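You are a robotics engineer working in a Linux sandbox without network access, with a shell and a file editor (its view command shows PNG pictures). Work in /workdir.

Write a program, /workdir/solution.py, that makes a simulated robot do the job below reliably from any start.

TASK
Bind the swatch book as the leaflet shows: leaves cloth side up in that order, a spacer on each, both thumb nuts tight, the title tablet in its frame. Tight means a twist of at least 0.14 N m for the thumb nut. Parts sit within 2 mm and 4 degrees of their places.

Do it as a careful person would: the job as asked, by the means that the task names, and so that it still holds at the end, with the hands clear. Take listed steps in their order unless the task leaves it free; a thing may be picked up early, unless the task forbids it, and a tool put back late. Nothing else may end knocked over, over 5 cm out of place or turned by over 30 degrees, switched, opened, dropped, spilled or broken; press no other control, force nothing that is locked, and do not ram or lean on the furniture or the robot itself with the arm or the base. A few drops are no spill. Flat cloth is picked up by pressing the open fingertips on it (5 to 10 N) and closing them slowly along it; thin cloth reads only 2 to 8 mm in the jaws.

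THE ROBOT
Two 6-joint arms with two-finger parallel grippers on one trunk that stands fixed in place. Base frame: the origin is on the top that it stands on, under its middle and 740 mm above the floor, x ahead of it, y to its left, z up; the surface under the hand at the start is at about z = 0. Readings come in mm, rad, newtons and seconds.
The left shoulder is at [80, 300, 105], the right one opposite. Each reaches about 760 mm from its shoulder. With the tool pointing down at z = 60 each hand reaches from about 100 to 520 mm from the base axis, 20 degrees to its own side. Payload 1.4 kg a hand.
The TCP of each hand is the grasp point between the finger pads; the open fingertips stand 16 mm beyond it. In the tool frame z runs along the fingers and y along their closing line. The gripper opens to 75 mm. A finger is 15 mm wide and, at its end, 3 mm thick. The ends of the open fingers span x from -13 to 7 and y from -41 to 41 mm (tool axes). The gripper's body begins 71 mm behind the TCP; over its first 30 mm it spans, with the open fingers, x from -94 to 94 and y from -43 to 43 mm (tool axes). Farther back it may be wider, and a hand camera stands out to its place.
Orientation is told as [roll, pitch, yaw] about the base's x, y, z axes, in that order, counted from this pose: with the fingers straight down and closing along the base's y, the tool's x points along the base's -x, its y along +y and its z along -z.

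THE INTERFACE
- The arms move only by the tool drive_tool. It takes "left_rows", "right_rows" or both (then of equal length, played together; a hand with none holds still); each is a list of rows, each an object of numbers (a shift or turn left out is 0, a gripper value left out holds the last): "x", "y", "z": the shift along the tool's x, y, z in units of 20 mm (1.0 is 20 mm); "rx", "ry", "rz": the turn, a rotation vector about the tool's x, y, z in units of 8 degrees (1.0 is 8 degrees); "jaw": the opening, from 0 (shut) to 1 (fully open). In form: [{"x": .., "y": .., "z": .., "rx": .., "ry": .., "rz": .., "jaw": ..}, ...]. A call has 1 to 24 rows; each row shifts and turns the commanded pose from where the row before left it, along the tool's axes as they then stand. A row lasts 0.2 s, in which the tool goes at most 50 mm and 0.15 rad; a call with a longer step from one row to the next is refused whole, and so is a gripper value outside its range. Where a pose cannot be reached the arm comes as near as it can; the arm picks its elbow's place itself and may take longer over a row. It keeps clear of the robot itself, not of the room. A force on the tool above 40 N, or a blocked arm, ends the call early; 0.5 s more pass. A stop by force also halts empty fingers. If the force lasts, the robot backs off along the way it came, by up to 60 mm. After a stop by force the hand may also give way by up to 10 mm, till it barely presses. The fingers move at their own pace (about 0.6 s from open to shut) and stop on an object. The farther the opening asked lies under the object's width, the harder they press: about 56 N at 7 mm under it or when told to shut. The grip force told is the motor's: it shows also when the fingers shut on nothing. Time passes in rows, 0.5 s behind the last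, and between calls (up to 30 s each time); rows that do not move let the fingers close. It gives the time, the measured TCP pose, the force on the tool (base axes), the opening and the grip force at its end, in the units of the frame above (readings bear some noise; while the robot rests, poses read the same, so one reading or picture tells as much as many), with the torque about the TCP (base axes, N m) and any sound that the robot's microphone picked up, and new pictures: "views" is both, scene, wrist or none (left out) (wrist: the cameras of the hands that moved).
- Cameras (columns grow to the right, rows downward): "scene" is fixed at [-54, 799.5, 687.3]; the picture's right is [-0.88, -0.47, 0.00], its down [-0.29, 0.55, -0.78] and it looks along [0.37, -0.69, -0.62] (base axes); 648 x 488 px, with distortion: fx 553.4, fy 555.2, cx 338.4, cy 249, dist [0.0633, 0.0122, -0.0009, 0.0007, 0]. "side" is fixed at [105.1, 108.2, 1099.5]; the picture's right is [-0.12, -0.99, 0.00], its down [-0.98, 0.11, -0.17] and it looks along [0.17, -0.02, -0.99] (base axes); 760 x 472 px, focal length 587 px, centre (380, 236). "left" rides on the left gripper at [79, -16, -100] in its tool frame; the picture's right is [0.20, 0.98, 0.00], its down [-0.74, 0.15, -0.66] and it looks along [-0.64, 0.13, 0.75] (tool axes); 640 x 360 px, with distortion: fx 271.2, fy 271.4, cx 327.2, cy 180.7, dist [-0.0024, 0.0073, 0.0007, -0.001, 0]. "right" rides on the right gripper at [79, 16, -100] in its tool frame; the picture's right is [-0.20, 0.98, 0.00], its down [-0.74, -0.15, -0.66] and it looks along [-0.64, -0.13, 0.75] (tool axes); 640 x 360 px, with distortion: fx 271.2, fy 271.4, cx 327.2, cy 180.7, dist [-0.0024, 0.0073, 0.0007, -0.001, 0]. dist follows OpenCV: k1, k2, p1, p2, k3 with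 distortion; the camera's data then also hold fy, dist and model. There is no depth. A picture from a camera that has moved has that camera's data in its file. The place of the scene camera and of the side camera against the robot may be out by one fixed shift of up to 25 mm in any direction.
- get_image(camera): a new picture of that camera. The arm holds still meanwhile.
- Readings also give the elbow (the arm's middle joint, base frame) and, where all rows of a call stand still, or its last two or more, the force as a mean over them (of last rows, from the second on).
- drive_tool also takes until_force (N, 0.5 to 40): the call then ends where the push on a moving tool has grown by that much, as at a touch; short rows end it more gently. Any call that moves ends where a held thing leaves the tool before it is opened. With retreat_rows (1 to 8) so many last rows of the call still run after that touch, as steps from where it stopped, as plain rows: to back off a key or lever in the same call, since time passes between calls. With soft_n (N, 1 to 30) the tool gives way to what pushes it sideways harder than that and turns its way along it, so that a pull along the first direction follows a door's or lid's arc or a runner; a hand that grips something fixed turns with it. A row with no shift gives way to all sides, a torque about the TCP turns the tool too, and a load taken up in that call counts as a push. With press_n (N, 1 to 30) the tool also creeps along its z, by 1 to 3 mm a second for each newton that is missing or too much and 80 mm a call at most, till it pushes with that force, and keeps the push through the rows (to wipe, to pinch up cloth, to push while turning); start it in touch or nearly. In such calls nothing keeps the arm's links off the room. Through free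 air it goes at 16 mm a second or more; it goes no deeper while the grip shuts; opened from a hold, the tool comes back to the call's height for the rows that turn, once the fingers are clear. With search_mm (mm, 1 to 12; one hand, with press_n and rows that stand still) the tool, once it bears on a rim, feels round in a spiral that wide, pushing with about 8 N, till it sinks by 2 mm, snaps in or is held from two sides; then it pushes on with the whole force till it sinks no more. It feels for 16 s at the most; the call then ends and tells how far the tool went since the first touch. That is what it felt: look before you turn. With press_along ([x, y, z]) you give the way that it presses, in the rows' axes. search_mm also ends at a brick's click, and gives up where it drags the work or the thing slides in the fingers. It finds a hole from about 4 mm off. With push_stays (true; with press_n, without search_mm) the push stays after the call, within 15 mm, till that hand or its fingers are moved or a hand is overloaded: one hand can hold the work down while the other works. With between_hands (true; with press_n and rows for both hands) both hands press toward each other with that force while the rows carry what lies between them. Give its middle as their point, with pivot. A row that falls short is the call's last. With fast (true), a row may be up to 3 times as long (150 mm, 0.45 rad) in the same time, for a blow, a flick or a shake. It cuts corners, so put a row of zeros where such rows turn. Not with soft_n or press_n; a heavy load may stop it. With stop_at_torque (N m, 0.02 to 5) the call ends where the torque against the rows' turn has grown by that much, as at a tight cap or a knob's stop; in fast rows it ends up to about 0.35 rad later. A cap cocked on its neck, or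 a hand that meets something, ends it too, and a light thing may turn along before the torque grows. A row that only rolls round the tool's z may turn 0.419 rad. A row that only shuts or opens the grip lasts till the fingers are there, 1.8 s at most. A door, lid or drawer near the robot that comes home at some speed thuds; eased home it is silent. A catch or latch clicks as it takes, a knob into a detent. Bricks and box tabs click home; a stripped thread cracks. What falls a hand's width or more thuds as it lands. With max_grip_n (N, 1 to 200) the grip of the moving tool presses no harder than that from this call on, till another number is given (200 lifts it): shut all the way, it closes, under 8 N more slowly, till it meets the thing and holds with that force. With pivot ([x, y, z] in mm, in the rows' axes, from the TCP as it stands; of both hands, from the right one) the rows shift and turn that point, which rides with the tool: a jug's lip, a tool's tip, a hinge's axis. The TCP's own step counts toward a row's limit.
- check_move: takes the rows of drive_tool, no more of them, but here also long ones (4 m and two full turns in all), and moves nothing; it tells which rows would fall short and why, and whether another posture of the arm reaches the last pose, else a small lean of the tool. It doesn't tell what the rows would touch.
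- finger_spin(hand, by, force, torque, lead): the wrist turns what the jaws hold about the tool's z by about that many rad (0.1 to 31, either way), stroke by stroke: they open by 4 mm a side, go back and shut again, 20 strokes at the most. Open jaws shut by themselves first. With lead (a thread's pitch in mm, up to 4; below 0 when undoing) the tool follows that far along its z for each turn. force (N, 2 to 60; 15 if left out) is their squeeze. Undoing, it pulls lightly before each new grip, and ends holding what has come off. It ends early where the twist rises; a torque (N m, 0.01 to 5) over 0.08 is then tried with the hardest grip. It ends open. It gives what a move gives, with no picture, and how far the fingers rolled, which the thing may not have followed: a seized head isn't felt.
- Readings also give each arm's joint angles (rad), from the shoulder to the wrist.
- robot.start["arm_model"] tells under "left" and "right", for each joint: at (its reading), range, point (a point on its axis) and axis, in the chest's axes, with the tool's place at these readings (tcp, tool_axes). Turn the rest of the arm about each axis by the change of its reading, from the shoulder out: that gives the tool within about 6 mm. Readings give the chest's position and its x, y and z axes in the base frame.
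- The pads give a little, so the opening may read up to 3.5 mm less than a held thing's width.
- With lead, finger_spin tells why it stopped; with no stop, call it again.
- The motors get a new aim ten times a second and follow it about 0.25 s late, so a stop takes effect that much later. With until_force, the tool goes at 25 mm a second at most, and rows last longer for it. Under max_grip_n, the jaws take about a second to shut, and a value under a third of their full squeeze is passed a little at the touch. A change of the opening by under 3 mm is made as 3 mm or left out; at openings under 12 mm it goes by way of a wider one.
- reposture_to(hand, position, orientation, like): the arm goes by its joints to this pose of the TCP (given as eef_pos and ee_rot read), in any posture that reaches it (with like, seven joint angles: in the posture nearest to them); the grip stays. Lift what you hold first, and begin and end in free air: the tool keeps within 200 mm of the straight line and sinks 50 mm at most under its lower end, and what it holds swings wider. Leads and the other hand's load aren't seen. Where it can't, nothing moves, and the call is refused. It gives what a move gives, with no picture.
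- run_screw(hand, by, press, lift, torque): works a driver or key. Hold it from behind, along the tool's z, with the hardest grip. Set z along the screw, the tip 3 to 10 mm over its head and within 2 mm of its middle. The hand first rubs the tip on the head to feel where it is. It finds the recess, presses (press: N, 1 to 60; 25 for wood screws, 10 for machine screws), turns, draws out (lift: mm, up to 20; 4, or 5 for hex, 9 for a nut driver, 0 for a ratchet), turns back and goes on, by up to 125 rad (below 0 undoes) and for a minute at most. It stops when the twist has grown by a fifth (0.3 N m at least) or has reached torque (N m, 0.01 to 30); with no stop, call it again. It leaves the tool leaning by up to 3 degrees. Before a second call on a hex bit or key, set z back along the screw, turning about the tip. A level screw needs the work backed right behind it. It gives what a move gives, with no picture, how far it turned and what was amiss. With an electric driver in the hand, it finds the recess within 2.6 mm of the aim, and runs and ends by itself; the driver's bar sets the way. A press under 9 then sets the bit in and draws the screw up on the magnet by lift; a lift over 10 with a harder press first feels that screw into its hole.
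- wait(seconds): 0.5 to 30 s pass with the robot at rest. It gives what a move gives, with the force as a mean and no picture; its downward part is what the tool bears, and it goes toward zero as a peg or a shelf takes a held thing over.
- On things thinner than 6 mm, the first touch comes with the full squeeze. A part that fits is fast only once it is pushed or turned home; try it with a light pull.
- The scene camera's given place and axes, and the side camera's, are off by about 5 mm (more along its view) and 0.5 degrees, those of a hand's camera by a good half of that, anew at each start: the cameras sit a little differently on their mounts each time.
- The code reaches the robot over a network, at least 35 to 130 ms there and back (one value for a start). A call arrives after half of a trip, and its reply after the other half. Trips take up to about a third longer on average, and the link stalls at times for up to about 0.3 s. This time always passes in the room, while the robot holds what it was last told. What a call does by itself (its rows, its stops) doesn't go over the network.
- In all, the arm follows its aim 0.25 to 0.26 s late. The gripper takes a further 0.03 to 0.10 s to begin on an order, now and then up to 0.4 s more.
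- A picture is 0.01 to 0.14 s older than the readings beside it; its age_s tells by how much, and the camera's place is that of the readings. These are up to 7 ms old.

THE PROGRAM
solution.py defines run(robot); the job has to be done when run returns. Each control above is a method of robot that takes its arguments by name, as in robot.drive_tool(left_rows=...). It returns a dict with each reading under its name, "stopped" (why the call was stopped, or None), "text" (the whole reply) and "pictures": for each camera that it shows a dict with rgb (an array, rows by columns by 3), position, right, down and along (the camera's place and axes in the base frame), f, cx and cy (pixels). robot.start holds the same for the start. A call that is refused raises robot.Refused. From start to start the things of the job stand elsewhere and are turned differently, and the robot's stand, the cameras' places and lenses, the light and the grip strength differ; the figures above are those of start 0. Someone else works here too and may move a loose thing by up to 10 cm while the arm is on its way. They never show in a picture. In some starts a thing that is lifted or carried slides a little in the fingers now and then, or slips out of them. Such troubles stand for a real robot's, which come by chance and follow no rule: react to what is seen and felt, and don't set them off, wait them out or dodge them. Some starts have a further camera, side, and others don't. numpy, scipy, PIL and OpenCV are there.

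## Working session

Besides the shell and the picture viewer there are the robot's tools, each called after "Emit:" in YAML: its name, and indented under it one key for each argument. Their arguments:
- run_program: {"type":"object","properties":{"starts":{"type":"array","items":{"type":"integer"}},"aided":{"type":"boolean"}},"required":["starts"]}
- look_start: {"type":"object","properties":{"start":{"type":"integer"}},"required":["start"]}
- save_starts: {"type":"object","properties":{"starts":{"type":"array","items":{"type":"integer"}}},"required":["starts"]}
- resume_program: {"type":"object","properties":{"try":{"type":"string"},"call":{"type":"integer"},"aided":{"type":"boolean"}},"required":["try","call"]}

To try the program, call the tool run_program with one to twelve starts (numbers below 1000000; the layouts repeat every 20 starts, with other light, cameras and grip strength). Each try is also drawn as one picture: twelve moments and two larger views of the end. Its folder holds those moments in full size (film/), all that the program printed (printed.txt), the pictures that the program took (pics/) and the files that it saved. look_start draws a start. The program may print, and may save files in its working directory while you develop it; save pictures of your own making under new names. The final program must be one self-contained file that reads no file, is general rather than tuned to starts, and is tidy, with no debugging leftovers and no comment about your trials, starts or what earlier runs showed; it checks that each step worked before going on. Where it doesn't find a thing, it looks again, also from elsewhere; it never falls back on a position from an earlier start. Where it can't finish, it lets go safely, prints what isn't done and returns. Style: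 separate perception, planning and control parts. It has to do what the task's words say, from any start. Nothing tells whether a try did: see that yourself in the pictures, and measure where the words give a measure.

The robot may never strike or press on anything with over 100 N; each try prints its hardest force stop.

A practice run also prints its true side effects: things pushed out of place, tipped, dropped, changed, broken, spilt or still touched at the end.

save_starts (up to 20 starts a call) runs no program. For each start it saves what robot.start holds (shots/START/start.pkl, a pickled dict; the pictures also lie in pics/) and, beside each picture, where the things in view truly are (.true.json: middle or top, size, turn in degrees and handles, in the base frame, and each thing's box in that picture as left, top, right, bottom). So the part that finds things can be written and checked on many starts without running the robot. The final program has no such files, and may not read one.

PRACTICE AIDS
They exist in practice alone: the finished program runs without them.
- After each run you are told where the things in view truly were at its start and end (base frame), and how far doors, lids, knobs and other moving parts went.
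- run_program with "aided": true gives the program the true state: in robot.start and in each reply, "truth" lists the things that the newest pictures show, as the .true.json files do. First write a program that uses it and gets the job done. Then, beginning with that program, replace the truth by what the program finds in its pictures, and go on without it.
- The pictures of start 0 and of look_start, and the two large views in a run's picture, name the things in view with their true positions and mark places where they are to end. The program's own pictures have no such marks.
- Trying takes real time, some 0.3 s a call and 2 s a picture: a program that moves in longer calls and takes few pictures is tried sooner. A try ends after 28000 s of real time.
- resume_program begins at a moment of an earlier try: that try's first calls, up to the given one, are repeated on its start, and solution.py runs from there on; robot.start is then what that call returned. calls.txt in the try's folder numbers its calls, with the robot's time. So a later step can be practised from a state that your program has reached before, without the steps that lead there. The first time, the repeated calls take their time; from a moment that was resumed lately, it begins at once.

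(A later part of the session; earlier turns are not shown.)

View /workdir/runs/021_start1/film.png

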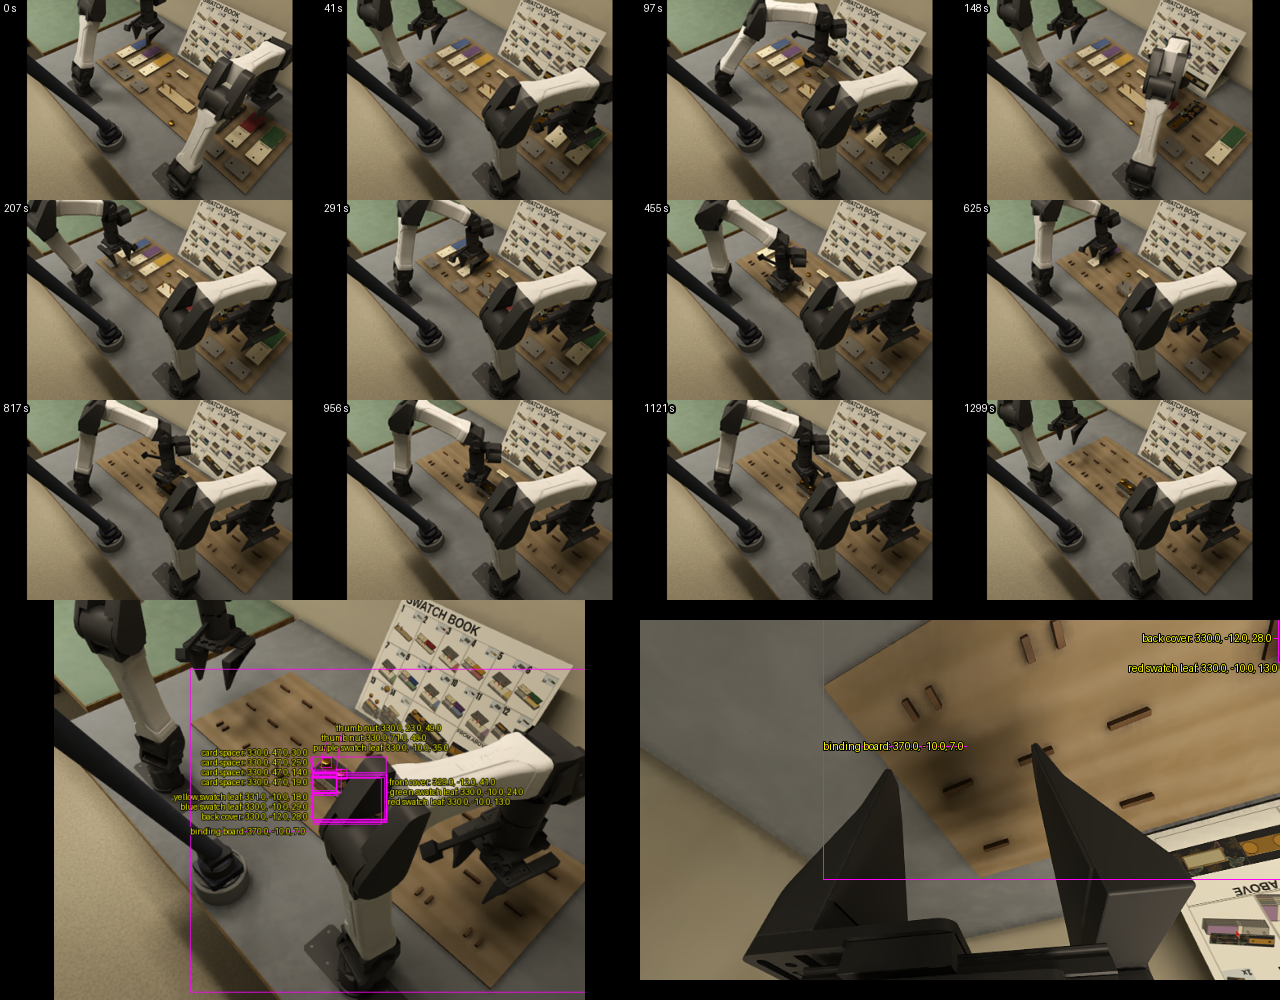

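```bash
cd /workdir && sed -n 276,291p runs/021_start0/log.txt | cut -c1-200; grep -n "measure" runs/021_start0/log.txt | awk 'NR%1==0' | grep -B0 -A0 "\[33[67]" | cut -c1-190; echo; grep -n -B14 -A22 "Trying" runs/021_start1/log.txt | cut -c1-200
```

```text
411 == thread left spacer t 622.7 [337.1 150.5  35.    0.   -0.  -90.5] 
  look 414 l [336. 149.  89.] innov [-0.  -1.2  0.3  0.1  0.  -0.1] n557 0.91 t0.6 F [0.7, 0.3, -0.8]
      load 0.92 [336.3 148.3  71.5  -0.1  -0.4 -90.9] dgrip [-0.1  0.   0.3 -0.  -0.   0. ]  ERR [ 0.1 -0.5 -0. ] yaw -90.3/90.0 tilt 0.4/0
  look 417 l [337. 151.  71.] innov [ 0.1  0.3 -0.1  0.1  0.1 -0. ] n650 0.91 t0.6 F [0.1, -1.4, 0.7]
      load 0.94 [336.6 151.1  53.7  -0.6  -0.1 -90.2] dgrip [-0.1 -0.1  0.1  0.2 -0.3  0. ]  ERR [ 0.4 -0.7 -0.8] yaw -89.6/90.0 tilt 0.6/0
      home_in 421 tries 4 [ 0.05 -0.34 -0.05 -0.07  0.02 -0.16]
  look 423 l [338. 151.  61.] innov [0.1 0.1 0.1 0.1 0.1 0. ] n715 0.91 t0.6 F [-0.1, -1.4, 1.0]
      load 0.90 [337.8 150.5  43.5  -0.1  -0.  -90.5] dgrip [ 0.   0.1 -0.  -0.1  0.  -0.1]  ERR [-0.4 -0.2  0. ] yaw -89.9/90.0 tilt 0.1/0
      IS_IN True [-0.   0.7 -6.5 -0.1 -0.  -0. ]
  look 427 l [337. 152.  89.] innov [ 0.5  0.4 -0.3  0.1  0.1  0. ] n694 0.88 t0.5 F [-0.4, 0.6, -1.3]
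      measure spacer 0.83 [337.6 150.6  33.4  -0.3  -0.4 -90.7] d [ 0.4  0.1 -1.6 -0.4  0.3 -0.2] ERR [ 0.4 -0.2 -1.1] yaw -90.1/90.0 tilt 0.5/0
Trying again: the spacer hangs on the posts.
427 #### next spacer t 645.2 cpu 75
  look 430 l [346. 218. 151.] innov [-0.4  0.1  0.1 -0.  -0.  -0. ] n787 0.89 t0.4 F [-1.0, 0.1, -0.9]
  look 432 l [288. 197. 152.] innov [-0.4  0.7  0.3  0.1 -0.1  0.1] n956 0.88 t0.4 F [1.5, -0.2, 1.4]
  look 434 l [311. 157. 149.] innov [ 0.2  0.2 -0.4  0.  -0.3 -0.2] n617 0.80 t0.4 F [-4.2, 1.7, -1.4]
69:      measure red leaf 0.90 [337.2 150.2  10.3  -0.3   0.1 -90.6] d [ 0.   0.4 -0.2  0.1  0.3  0. ] ERR [ 0.1 -0.6  0. ] yaw -90.0/-90.0 tilt 0.3/0
70:      measure back cover 0.73 [337.2 150.2   6.   -0.   -0.  -90.4] d [ 0.   0.4 -0.  -0.   0.   0.2] ERR [ 0.2 -0.6 -0.5] yaw -89.8/-90.0 tilt 0.0/0
--
90:      measure spacer 0.78 [337.3 150.6  13.    0.3   0.5 -90.4] d [ 0.1  0.4 -0.   0.5 -0.3 -0.1] ERR [ 0.1 -0.2  0.5] yaw -89.8/90.0 tilt 0.6/0
91:      measure back cover 0.76 [337.2 150.6   6.   -0.   -0.  -90.4] d [ 0.   0.5 -0.  -0.  -0.   0. ] ERR [ 0.3 -0.1 -0.5] yaw -89.8/-90.0 tilt 0.0/0
--
111:      measure yellow leaf 0.91 [337.1 150.8  15.5  -0.   -0.4 -90.3] d [-0.1  0.2 -0.5 -0.3  0.   0. ] ERR [0.2 0.  0.6] yaw -89.7/-90.0 tilt 0.4/0
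112:      measure back cover 0.87 [337.3 150.7   6.    0.   -0.  -90.4] d [ 0.1  0.1 -0.  -0.  -0.   0. ] ERR [ 0.4 -0.  -0.5] yaw -89.8/-90.0 tilt 0.0/0
--
132:      measure spacer 1.00 [336.8 150.8  17.9   0.2   0.3 -90.2] d [-0.4  0.  -0.5  0.3 -0.2  0.1] ERR [-0.4 -0.   0.4] yaw -89.6/90.0 tilt 0.4/0
133:      measure back cover 0.89 [336.9 150.7   6.    0.   -0.  -90.3] d [-0.4 -0.1 -0.   0.  -0.   0.1] ERR [ 0.  -0.1 -0.5] yaw -89.7/-90.0 tilt 0.0/0
--
167:      measure green leaf 0.96 [336.8 150.9  21.3  -0.2   0.1 -90.3] d [-0.1  0.2 -0.2  0.1  0.2 -0. ] ERR [-0.1  0.1 -0. ] yaw -89.7/-90.0 tilt 0.2/0
168:      measure back cover 0.88 [336.9 150.7   6.    0.   -0.  -90.3] d [-0.1  0.  -0.  -0.  -0.  -0. ] ERR [-0.1 -0.1 -0.5] yaw -89.7/-90.0 tilt 0.0/0
--
188:      measure spacer 0.99 [336.9 150.7  23.    0.3   0.2 -90.3] d [ 0.  -0.  -1.   0.2 -0.3  0. ] ERR [-0.3 -0.1 -0.5] yaw -89.7/90.0 tilt 0.3/0
189:      measure back cover 0.85 [336.9 150.7   6.    0.   -0.  -90.3] d [ 0.1  0.  -0.  -0.  -0.  -0. ] ERR [-0.  -0.1 -0.5] yaw -89.8/-90.0 tilt 0.0/0
--
209:      measure blue leaf 0.96 [336.6 151.   26.9  -0.2  -0.1 -90.4] d [-0.4  0.3 -0.1 -0.   0.2 -0.1] ERR [-0.4  0.2  0.7] yaw -89.8/-90.0 tilt 0.2/0
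210:      measure back cover 0.85 [336.9 150.5   6.    0.   -0.  -90.4] d [-0.  -0.2 -0.  -0.  -0.  -0. ] ERR [-0.1 -0.3 -0.5] yaw -89.8/-90.0 tilt 0.0/0
--
230:      measure spacer 0.85 [336.8 150.8  28.9   0.5  -0.1  89.3] d [-0.1  0.3 -0.6  0.1  0.6 -0.3] ERR [-0.4  0.   0.4] yaw 89.9/-89.0 tilt 0.6/0
231:      measure back cover 0.98 [337.1 150.3   6.    0.   -0.  -90.4] d [ 0.2 -0.2  0.  -0.   0.  -0. ] ERR [ 0.1 -0.5 -0.5] yaw -89.8/-90.0 tilt 0.0/0
--
251:      measure purple leaf 0.85 [337.  150.6  32.1  -0.2  -0.1 -90.1] d [-0.   0.3 -0.3 -0.   0.2  0.3] ERR [-0.6 -0.2  0.9] yaw -89.5/-89.0 tilt 0.2/0
252:      measure back cover 0.88 [337.1 150.5   6.    0.   -0.  -90.5] d [ 0.1  0.2 -0.  -0.   0.  -0. ] ERR [ 0.1 -0.3 -0.5] yaw -89.9/-90.0 tilt 0.0/0
--
286:      measure spacer 0.83 [337.6 150.6  33.4  -0.3  -0.4 -90.7] d [ 0.4  0.1 -1.6 -0.4  0.3 -0.2] ERR [ 0.4 -0.2 -1.1] yaw -90.1/90.0 tilt 0.5/0

97-  look 151 l [328.  50.  66.] innov [ 0.1  0.2 -0.3  0.1 -0.1  0.1] n647 0.86 t0.3 F [-0.1, -0.1, -1.9]
98-      measure spacer 0.82 [328.5  49.4  12.2   0.2  -0.2 -92.7] d [-0.4  1.  -0.7 -0.2 -0.2 -0.1] ERR [ 0.1 -0.  -0.3] yaw -90.1/90.0 tilt 0.3/0
99-      measure back cover 0.81 [329.   48.7   6.    0.   -0.  -92.7] d [ 0.1  0.4 -0.  -0.  -0.  -0.1] ERR [-0.4 -0.7 -0.5] yaw -90.1/-90.0 tilt 0.0/0
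100-151 #### next yellow leaf t 248.2 cpu 31
101-151 == pick left yellow leaf t 248.2 [359.5 204.8  14.    0.    0.   -2.7] tool [ 364.5  204.6   27.  -180.     0.   177.3]
102-  look 156 l [364. 204.  71.] innov [-0.5  0.1  1.4 -0.3 -0.3 -0.1] n804 0.90 t0.3 F [0.5, 0.3, 0.7]
103-      measure yellow leaf 0.96 [359.4 205.5  14.   -0.    0.   -2.8] d [-0.1  0.6 -0.  -0.   0.  -0.1] ERR [-0.2  0.2 -0.3] yaw -0.1/0.0 tilt 0.0/0
104-  look 158 l [365. 205.  42.] innov [-0.2 -0.4 -0.1 -0.1  0.2  0.1] n685 0.87 t0.3 F [4.8, -0.9, 2.0]
105-      measure yellow leaf 0.84 [359.4 205.4  14.   -0.    0.   -2.8] d [ 0.  -0.1 -0.  -0.   0.  -0. ] ERR [-0.2  0.1 -0.3] yaw -0.1/0.0 tilt 0.0/0
106-      jaws 162 53.1 34.2
107-  look 164 l [363. 206.  46.] innov [ 0.6  0.1 -0.1 -0.   0.1  0.2] n539 0.88 t0.4 F [3.7, -0.5, -1.5]
108-      load 0.79 [358.  206.6  33.    0.2   0.4  -3.2] dgrip [ 1.   0.1 -0.4  0.   0.3  0.7]  ERR [-0.7 -0.2  0.4] yaw -0.5/0.0 tilt 0.5/0
109-164 == thread left yellow leaf t 263.4 [329.   48.7  16.    0.   -0.  -92.7] 
110-   STOPPED 165 drive_tool stopped in row 3 (left hand): the held thing left the tool; the commanded pose is now the measured one
111:Trying again: the yellow leaf slipped out of the fingers.
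112-165 #### next yellow leaf t 265.9 cpu 32
113-  look 168 l [409. 276. 150.] innov [-1.  -0.6  1.2 -0.2 -0.1 -0.1] n564 0.86 t0.2 F [-1.6, 0.7, -0.7]
114-  look 170 l [353. 244. 150.] innov [-1.   0.6  0.5 -0.1 -0.2  0.2] n675 0.87 t0.3 F [-3.0, 2.0, -3.0]
115-  look 172 l [346. 176. 151.] innov [-0.5 -1.1  0.2  0.  -0.   0.1] n468 0.90 t0.2 F [3.4, -1.9, 1.9]
116-    FOUND yellow leaf [349.3 207.5  14.    0.    0.   -3.1] ([np.float64(0.89), np.float64(0.85)], 3, np.float64(0.87), 0) ERR [-0.3  0.4 -0.2] yaw -0.5/0.0 tilt 0.0/0
117-  find_parts 3 t0.9 missing [] hints []
118-172 == pick left yellow leaf t 280.6 [349.3 207.5  14.    0.    0.   -3.1] tool [ 354.3  207.3   27.  -180.     0.   176.9]
119-  look 176 l [353. 208.  68.] innov [-0.5  0.   0.6 -0.3 -0.3  0. ] n809 0.89 t0.3 F [1.0, 0.2, 0.6]
120-      measure yellow leaf 0.97 [349.8 207.7  14.   -0.    0.   -3.1] d [ 0.5  0.1 -0.  -0.   0.   0.1] ERR [ 0.1  0.7 -0.3] yaw -0.4/0.0 tilt 0.0/0
121-  look 178 l [356. 208.  42.] innov [-0.1 -0.1  0.2  0.   0.1  0. ] n668 0.86 t0.3 F [0.5, -1.4, 0.9]
122-      measure yellow leaf 0.85 [349.8 207.6  14.   -0.    0.   -3.1] d [ 0. -0. -0. -0.  0. -0.] ERR [ 0.1  0.6 -0.3] yaw -0.4/0.0 tilt 0.0/0
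123-      jaws 181 53.1 33.9
124-  look 183 l [355. 208.  43.] innov [ 0.8  0.6 -0.3  0.  -0.1  0.2] n522 0.87 t0.4 F [-2.9, 2.1, -2.2]
125-      load 0.76 [350.1 208.1  30.8  -0.    0.6  -3.5] dgrip [ 0.1 -0.1  0.   0.2  0.1  0.7]  ERR [-0.6 -0.3 -0.1] yaw -0.9/-1.0 tilt 0.6/0
126-183 == thread left yellow leaf t 294.1 [329.   48.7  16.    0.   -0.  -92.7] 
127-  look 186 l [329.  42.  87.] innov [-0.4 -0.1 -1.4  0.3 -0.2 -0. ] n363 0.95 t0.4 F [-5.6, 6.3, -3.0]
128-      load 0.86 [329.3  47.1  74.7   0.7   0.1 -92.2] dgrip [ 0.   0.  -0.1 -0.1 -0.2 -0.1]  ERR [0.4 0.7 0.4] yaw -89.6/-90.0 tilt 0.7/1
129-  look 189 l [327.  44.  64.] innov [-0.6 -0.3 -0.5  0.1  0.  -0.1] n316 0.86 t0.4 F [1.9, -1.6, 0.2]
130-      load 0.87 [327.1  48.8  51.8   0.1   0.3 -92.9] dgrip [ 0.  -0.   0.  -0.1 -0.1  0. ]  ERR [0.5 0.3 0.3] yaw -90.3/-90.0 tilt 0.3/1
131-      home_in 195 tries 6 [ 0.61  0.06  0.47 -0.11 -0.16  0.05]
132-  look 197 l [329.  43.  56.] innov [-0.   0.5  0.2  0.1 -0.   0.1] n335 0.87 t0.4 F [-0.3, 0.2, 0.4]
133-      load 0.91 [329.4  48.8  44.1   0.4  -0.1 -92.7] dgrip [-0.  -0.  -0.   0.   0.1 -0. ]  ERR [0.  0.4 1. ] yaw -90.0/-90.0 tilt 0.4/0
```

```bash
cd /workdir && n=$(grep -n "== screw" runs/021_start1/log.txt | head -1 | cut -d: -f1); sed -n "$n,\$p" runs/021_start1/log.txt | cut -c1-170 | grep -v "jaws" | head -150
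```

```text
564 == screw left nut t 835.6 [330.   72.9  42.5   0.    0.  -42.3] 
  look 567 l [330.  74.  93.] innov [ 0.3  0.1 -0.2  0.  -0.3  0.2] n1144 0.82 t0.7 F [-5.3, 4.2, -3.3]
      load 0.72 [330.8  73.6  73.    0.5  -0.3 -41.8] dgrip [ 0.  0. -0.  0.  0.  0.] slide 0.8 ERR [ 1.2 -0.7 -0.1] yaw -39.2/70.0 tilt 0.6/2
  look 570 l [328.  74.  73.] innov [-0.1  0.1 -0.1  0.  -0.2  0.1] n1015 0.88 t0.6 F [-1.1, 1.3, -1.3]
      load 0.44 [329.1  73.6  52.9   0.2  -0.  -42.4] dgrip [ 0.  0. -0. -0.  0. -0.] slide 1.6 ERR [ 0.6 -0.8 -0.1] yaw -39.8/69.0 tilt 0.2/1
      home_in 576 tries 6 [-0.82 -0.19  0.25  0.05 -0.29  0.25]
  look 578 l [330.  73.  69.] innov [-0.6 -0.2 -0.   0.1 -0.2  0. ] n1139 0.82 t0.8 F [0.7, -0.6, 1.4]
      load 0.56 [330.8  72.1  48.4   0.4  -0.6 -42.1] dgrip [ 0.  0. -0. -0.  0.  0.] slide 1.5 ERR [ 0.3 -0.2 -0.7] yaw -39.4/68.0 tilt 0.7/1
      IS_IN True [ 1.1 -0.  -1.6  0.4 -0.6  0.3]
      roll 579 2.06 -0.05->-2.01 True [332.1  73.3  68.6] F [5.0, -6.0, 2.4] T 0.07
      twist 0.020
      roll 588 4.29 2.04->-2.01 True [329.4  71.6  65.4] F [5.3, -4.5, 1.7] T 0.09
      twist 0.020
      roll 595 4.27 2.02->-2.02 True [328.4  71.3  62.8] F [3.8, -4.9, 0.3] T 0.12
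      twist 0.003
      roll 602 4.28 2.03->-2.02 True [328.3  71.1  62.7] F [3.9, -4.2, -0.3] T 0.06
      twist 0.037
      roll 609 4.28 2.03->-2.03 True [328.   70.6  63.5] F [4.3, -2.1, 1.0] T -0.06
      twist -0.047
      roll 616 4.28 2.03->-2.02 True [328.1  70.8  63.4] F [3.6, -4.7, 0.6] T 0.1
      roll 622 4.27 2.02->-2.03 True [328.8  71.5  64.1] F [5.0, -5.0, 0.0] T -0.02
      roll 626 4.28 2.03->-2.03 True [327.5  71.1  64.2] F [4.1, -2.8, 0.1] T -0.02
      roll 630 4.27 2.02->-2.02 True [327.9  71.3  63.8] F [4.8, -4.8, 0.2] T 0.12
      roll 634 4.28 2.03->-0.10 False [331.4  69.7  63.5] F [1.0, -0.2, 1.1] T -0.04
      roll 636 0.12 -0.10->-0.17 True [331.7  69.1  63.6] F [-1.6, 1.4, -0.1] T 0.28
      twist 0.153
      roll 640 0.06 -0.17->-0.22 True [331.6  69.2  63.8] F [3.3, -2.9, 0.4] T 0.24
      twist 0.163
      roll 644 0.05 -0.22->-0.26 True [331.4  69.5  63.8] F [-0.6, 0.5, -0.2] T 0.22
      twist 0.170
      roll 648 0.04 -0.26->-0.29 True [331.6  69.4  63.9] F [0.0, -0.2, 0.5] T 0.2
      twist 0.163
      roll 652 0.05 -0.30->-0.33 True [331.4  69.4  63.9] F [0.9, 0.1, -0.2] T 0.24
      twist 0.193
      roll 656 0.04 -0.34->-0.37 True [331.4  69.2  63.8] F [2.0, -2.3, 0.5] T 0.3
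      twist 0.203
      roll 660 0.04 -0.37->-0.41 True [331.1  69.2  63.9] F [3.3, -1.4, -0.1] T 0.32
      twist 0.227
665 #### next nut t 1004.4 cpu 78
665 == pick left nut t 1004.4 [212.4 -93.1   6.3   0.   -0.   -0. ] tool [212.4 -93.1  26.8 180.    0.  180. ]
  look 669 l [211. -92.  66.] innov [ 1.1  1.7 -0.9  0.1  0.4 -0.1] n710 0.88 t0.4 F [0.4, -0.2, 0.6]
      measure nut 0.82 [212.4 -92.9   6.3   0.   -0.   -0. ] d [-0.1  0.2  0.  -0.  -0.  -0. ] ERR [-0.4  0.5  0.3] yaw 2.6/-70.0 tilt 0.0/0
  look 673 l [211. -92.  38.] innov [-0.4  0.6 -0.6  0.1  0.  -0. ] n701 0.89 t0.3 F [0.8, -0.5, -0.1]
      measure nut 0.83 [212.4 -92.4   6.3   0.   -0.   -0. ] d [ 0.1  0.5  0.  -0.  -0.  -0. ] ERR [-0.3  1.   0.3] yaw 2.6/-70.0 tilt 0.0/0
  look 679 l [213. -90.  39.] innov [-0.3 -0.3  0.2 -0.1  0.1 -0. ] n618 0.91 t0.3 F [-0.7, 0.0, -1.5]
      load 0.77 [212.2 -90.4  19.    0.3   0.3  -0.1] dgrip [ 0.  0.  0. -0.  0. -0.] slide 0.7 ERR [-0.6  1.  -0. ] yaw 2.6/-71.0 tilt 0.4/0
679 == screw left nut t 1021.3 [327.8  25.   42.5   0.    0.  -48. ] 
  look 682 l [325.  23.  89.] innov [-0.7 -0.7 -0.8  0.2 -0.5  0.2] n1146 0.85 t0.6 F [-6.6, 5.7, -3.1]
      load 0.48 [324.2  24.   69.1   0.8   0.4 -47.6] dgrip [ 0.  0. -0.  0.  0. -0.] slide 1.4 ERR [-0.1 -0.7 -1.9] yaw -44.9/-119.0 tilt 0.9/1
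  look 685 l [329.  26.  72.] innov [ 0.8  1.  -0.3  0.1 -0.   0.2] n1245 0.84 t0.7 F [-2.0, 3.1, -2.5]
      load 0.48 [328.5  26.4  52.1   0.1  -0.  -48. ] dgrip [ 0.  0.  0.  0. -0. -0.] slide 1.1 ERR [ 0.2 -1.  -2.9] yaw -45.3/-119.0 tilt 0.1/1
      home_in 689 tries 4 [ 0.15 -0.27  0.07 -0.03 -0.05  0.06]
  look 691 l [329.  23.  66.] innov [-0.1  0.  -0.   0.1  0.1 -0.1] n1266 0.85 t0.8 F [2.7, -2.9, 1.7]
      load 0.40 [328.4  24.   45.8   0.1  -0.2 -48. ] dgrip [ 0.  0. -0.  0.  0. -0.] slide 1.7 ERR [ 0.1 -0.3 -2.2] yaw -45.4/-119.0 tilt 0.2/0
      IS_IN True [ 1.1 -0.2 -4.1  0.1 -0.2 -0.1]
      roll 692 2.05 -0.05->-2.01 True [328.1  23.8  66.3] F [-1.3, -0.4, -0.2] T 0.07
      twist 0.007
      roll 701 4.29 2.04->-2.03 True [326.1  23.8  63.4] F [4.0, -4.7, 0.9] T 0.07
      twist -0.020
      roll 708 4.29 2.04->-2.03 True [324.9  23.   63.6] F [-0.8, -0.1, -0.5] T 0.09
      twist -0.013
      roll 716 4.29 2.04->-2.04 True [326.3  24.8  63.3] F [0.7, -0.2, -3.7] T 0.01
      twist 0.023
      roll 724 4.28 2.03->-2.03 True [326.6  23.3  64.5] F [2.6, -4.4, -0.4] T 0.09
      twist 0.017
      roll 732 4.29 2.04->-2.04 True [326.2  25.1  62.8] F [-4.3, 5.9, -3.4] T 0.1
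      roll 736 4.29 2.04->-2.03 True [326.4  23.6  64. ] F [2.0, -2.3, -0.5] T 0.12
      roll 741 4.28 2.03->-2.04 True [325.6  23.5  63.7] F [4.4, -3.8, 0.6] T 0.03
      roll 746 4.28 2.03->-2.03 True [327.2  24.5  65.1] F [-5.6, 5.6, -0.3] T -0.06
      roll 751 4.29 2.04->-0.86 False [327.5  23.9  63.1] F [-1.4, 1.9, -0.2] T 0.01
      roll 757 0.12 1.99->1.90 True [329.   25.4  64.8] F [-1.6, 0.5, 1.7] T 0.33
      twist 0.190
      roll 761 0.04 1.89->1.85 True [328.1  24.6  64.8] F [-1.8, 1.6, 0.5] T 0.26
      twist 0.193
      roll 765 0.04 1.85->1.81 True [328.   24.5  64.9] F [-2.4, 1.8, -0.2] T 0.32
      twist 0.200
770 #### next tablet t 1178.7 cpu 81
770 == pick left tablet t 1178.7 [455.3  65.7  14.    0.    0.  -92.3] tool [455.3  66.1  33.8 180.   15.   87.7]
  look 775 l [456.  67.  76.] innov [-0.8  0.1  0.7  0.2  0.1  0. ] n1434 0.90 t0.7 F [2.7, -2.0, 2.6]
      measure tablet 1.00 [455.3  66.4  14.    0.    0.  -92.4] d [ 0.   0.7 -0.   0.  -0.  -0.1] ERR [ 0.   0.9 -0.5] yaw -89.8/-90.0 tilt 0.0/0
  look 777 l [455.  68.  46.] innov [-0.1  0.3 -0.2  0.2 -0.1  0. ] n1340 0.89 t0.6 F [0.3, -1.0, 0.8]
      measure tablet 0.92 [455.4  66.2  14.    0.    0.  -92.3] d [ 0.1 -0.2 -0.   0.  -0.   0.1] ERR [ 0.1  0.6 -0.5] yaw -89.7/-90.0 tilt 0.0/0
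  look 784 l [456.  67.  50.] innov [ 0.7  1.  -0.5  0.  -0.1  0.2] n1331 0.89 t0.7 F [-2.1, 1.9, -3.0]
      load 0.94 [455.8  66.5  27.7   1.3   0.1 -92.6] dgrip [-2.1  0.2  0.8 -1.6 -0.3  0.9]  ERR [ 0.4 -0.  -0.8] yaw -90.0/-90.0 tilt 1.3/1
784 == seat left tablet t 1199.7 [324.2 -51.6  42.2   0.    0.  -92.7] 
  look 787 l [327. -50.  90.] innov [-0.2  1.  -2.3  0.5 -0.1  0.1] n269 0.91 t0.4 F [7.5, -8.8, 3.2]
      load 1.00 [327.  -50.2  68.1   0.2   0.6 -92.8] dgrip [ 0.1 -0.1 -0.2 -0.1  0.1 -0. ]  ERR [ 0.2 -0.6 -0.4] yaw -90.2/-90.0 tilt 0.7/2
  look 791 l [323. -51.  71.] innov [-1.   0.1 -0.5  0.2 -0.1 -0.1] n275 0.84 t0.4 F [6.3, -8.8, 2.0]
      load 1.00 [322.6 -51.5  49.3   0.2   0.2 -92.7] dgrip [-0.   0.  -0.1 -0.  -0.1 -0. ]  ERR [ 0.8 -0.1 -0.2] yaw -90.1/-90.0 tilt 0.3/2
      home_in 797 tries 6 [-0.81 -0.29 -0.01 -0.03 -0.04  0.01]
  look 799 l [324. -52.  65.] innov [ 0.   0.5 -0.1  0.2 -0.1  0. ] n291 0.90 t0.4 F [2.0, -2.8, 3.0]
      load 0.92 [324.2 -52.6  43.6   0.6  -0.2 -92.7] dgrip [-0.1  0.  -0.  -0.1  0.1  0.1]  ERR [ 0.5 -0.1  0.1] yaw -90.1/-90.0 tilt 0.7/1
      IS_IN False [ 1.   0.1 -1.6  0.6 -0.2 -0. ]
      home_in 806 tries 6 [-0.2   1.13 -2.55  0.34  0.09  0.21]
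  look 808 l [324. -49.  66.] innov [-0.8 -0.1 -0.   0.1 -0.1 -0.1] n293 0.88 t0.4 F [2.2, -4.5, 3.7]
      load 1.00 [322.9 -49.4  44.4  -0.1   0.2 -92.7] dgrip [ 0.2  0.  -0.1  0.  -0.1  0. ]  ERR [ 1.1  0.  -0.1] yaw -90.0/-90.0 tilt 0.2/2
      IS_IN False [-2.2 -1.3 -0.7 -0.1  0.2  0. ]
      home_in 815 tries 6 [-1.04  0.36  1.05 -0.04  0.05 -0.14]
  look 817 l [324. -52.  65.] innov [-0.4  0.  -0.2  0.1 -0.1  0. ] n299 0.91 t0.4 F [0.2, -0.6, 1.0]
      load 0.94 [323.9 -52.8  43.2   0.2  -0.1 -92.7] dgrip [-0.1 -0.  -0.  -0.   0.1 -0. ]  ERR [ 0.2 -0.3 -0.3] yaw -90.1/-90.0 tilt 0.3/2
      IS_IN False [ 1.2 -0.2 -1.9  0.2 -0.1 -0. ]
      home_in 824 tries 6 [ 0.47 -0.44 -0.53 -0.01  0.09 -0.15]
  look 826 l [326. -51.  66.] innov [-0.5 -0.3 -0.1  0.1 -0.1 -0. ] n290 0.95 t0.4 F [3.9, -4.9, 4.5]
      load 1.00 [325.  -51.5  44.3   0.   -0.2 -92.7] dgrip [ 0.2  0.  -0.3  0.  -0.  -0.1]  ERR [ 0.2  0.  -0.2] yaw -90.1/-90.0 tilt 0.2/2
      IS_IN False [-0.1  0.8 -0.8  0.  -0.2 -0.1]
      home_in 833 tries 6 [ 0.53  0.12  0.05 -0.19 -0.09  0.19]
  look 835 l [324. -52.  64.] innov [-0.   0.3 -0.3  0.1 -0.1 -0.1] n302 0.88 t0.4 F [0.3, -0.4, 1.0]
      load 1.00 [324.  -52.3  42.2   0.3  -0.4 -92.5] dgrip [ 0.1 -0.1 -0.1  0.2 -0.1  0. ]  ERR [0.2 0.2 0.7] yaw -89.9/-90.0 tilt 0.4/1
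      IS_IN True [ 0.7 -0.2 -3.   0.3 -0.4  0.2]
  look 841 l [323. -36. 100.] innov [-1.2 -0.4 -0.9  0.3  0.   0.1] n1088 0.89 t0.7 F [0.7, -1.2, 0.4]
  look 843 l [338. -39. 104.] innov [-0.1  0.4 -0.1  0.4 -0.2 -0. ] n561 0.79 t0.4 F [-4.4, 4.6, -2.6]
  look 845 l [344. -56.  98.] innov [ 1.   1.1 -1.3  0.3 -0.2  0.3] n498 0.79 t0.3 F [1.3, -2.8, 1.5]
      measure front cover 0.69 [329.   47.8  37.5   0.    0.1 -92.9] d [ 0.1 -1.1 -0.5  0.1 -0.  -0.2] ERR [ 0.4 -0.6 -0.1] yaw -90.2/-91.0 tilt 0.1/0
      measure tablet 0.82 [324.  -52.5  41.6   0.5  -0.3 -92.6] d [ 0.   0.3  0.1 -0.4 -0.4  0.2] ERR [0.2 0.  0.1] yaw -90.0/-90.0 tilt 0.6/0
END 846 t 1299.1 cpu 88
```

```bash
cd /workdir && ls -la --time-style=full-iso runs/021_start0 runs/021_start1 | grep -v state_0[1-7] | cut -c24-; ls runs/021_start1/pics | wc -l; grep -h "home_in" runs/021_start*/log.txt | awk '{print $4}' | sort | uniq -c; grep -h IS_IN runs/021_start1/log.txt | head -12
```

```text
nt    4096 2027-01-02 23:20:21.719588859 +0000 .
nt    4096 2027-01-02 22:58:43.779541420 +0000 ..
nt   10837 1970-01-01 00:00:00.000000000 +0000 calls.txt
nt   60103 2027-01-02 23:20:02.199588146 +0000 data.pkl
nt    4096 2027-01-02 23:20:21.679588858 +0000 film
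nt 1183969 1970-01-01 00:00:00.000000000 +0000 film.png
nt   40071 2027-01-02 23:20:02.199588146 +0000 log.txt
nt   12288 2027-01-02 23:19:46.271587563 +0000 pics
nt     443 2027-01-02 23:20:02.199588146 +0000 printed.txt
nt   96432 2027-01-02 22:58:43.386988303 +0000 solution.py
nt  440035 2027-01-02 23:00:34.714035758 +0000 state_0046.pkl
nt  440375 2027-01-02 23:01:32.950090967 +0000 state_0069.pkl



nt    4096 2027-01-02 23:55:37.111666175 +0000 .
nt    4096 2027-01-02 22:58:43.779541420 +0000 ..
nt   19315 1970-01-01 00:00:00.000000000 +0000 calls.txt
nt   77073 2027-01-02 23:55:08.241021400 +0000 data.pkl
nt    4096 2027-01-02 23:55:37.047666173 +0000 film
nt 1372215 1970-01-01 00:00:00.000000000 +0000 film.png
nt   50503 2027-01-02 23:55:08.241021400 +0000 log.txt
nt   12288 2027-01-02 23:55:03.788123336 +0000 pics
nt      82 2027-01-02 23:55:08.241021400 +0000 printed.txt
nt   96432 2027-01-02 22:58:43.782303900 +0000 solution.py
nt  440056 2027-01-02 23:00:51.127546075 +0000 state_0060.pkl
nt  440402 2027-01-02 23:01:32.318213904 +0000 state_0083.pkl
326
      1 2
      3 3
      4 4
      2 5
     18 6
      IS_IN True [-0.4 -1.  -6.6  0.1  0.2  0.1]
      IS_IN True [ 0.   0.9 -6.8  0.  -0.3  0.1]
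      IS_IN True [-0.1  0.4 -5.8  0.4 -0.1  0. ]
      IS_IN True [-0.5 -0.4 -7.7  0.2  0.3  0.2]
      IS_IN True [-0.  -0.3 -6.2  0.2  0.4 -0.1]
      IS_IN True [ 0.1  0.3 -6.1 -0.6  0.  -0. ]
      IS_IN True [-0.1  0.1 -6.6  0.2  0.1  0.2]
      IS_IN True [ 0.   0.5 -6.5  0.4  0.   0.1]
      IS_IN True [-0.   0.  -6.3  0.4 -0.2  0.1]
      IS_IN True [-0.4 -0.3 -5.   0.4 -0.   0. ]
      IS_IN True [ 0.6  0.4 -6.3  0.  -0.3 -0.1]
      IS_IN True [ 1.1 -0.  -1.6  0.4 -0.6  0.3]
```

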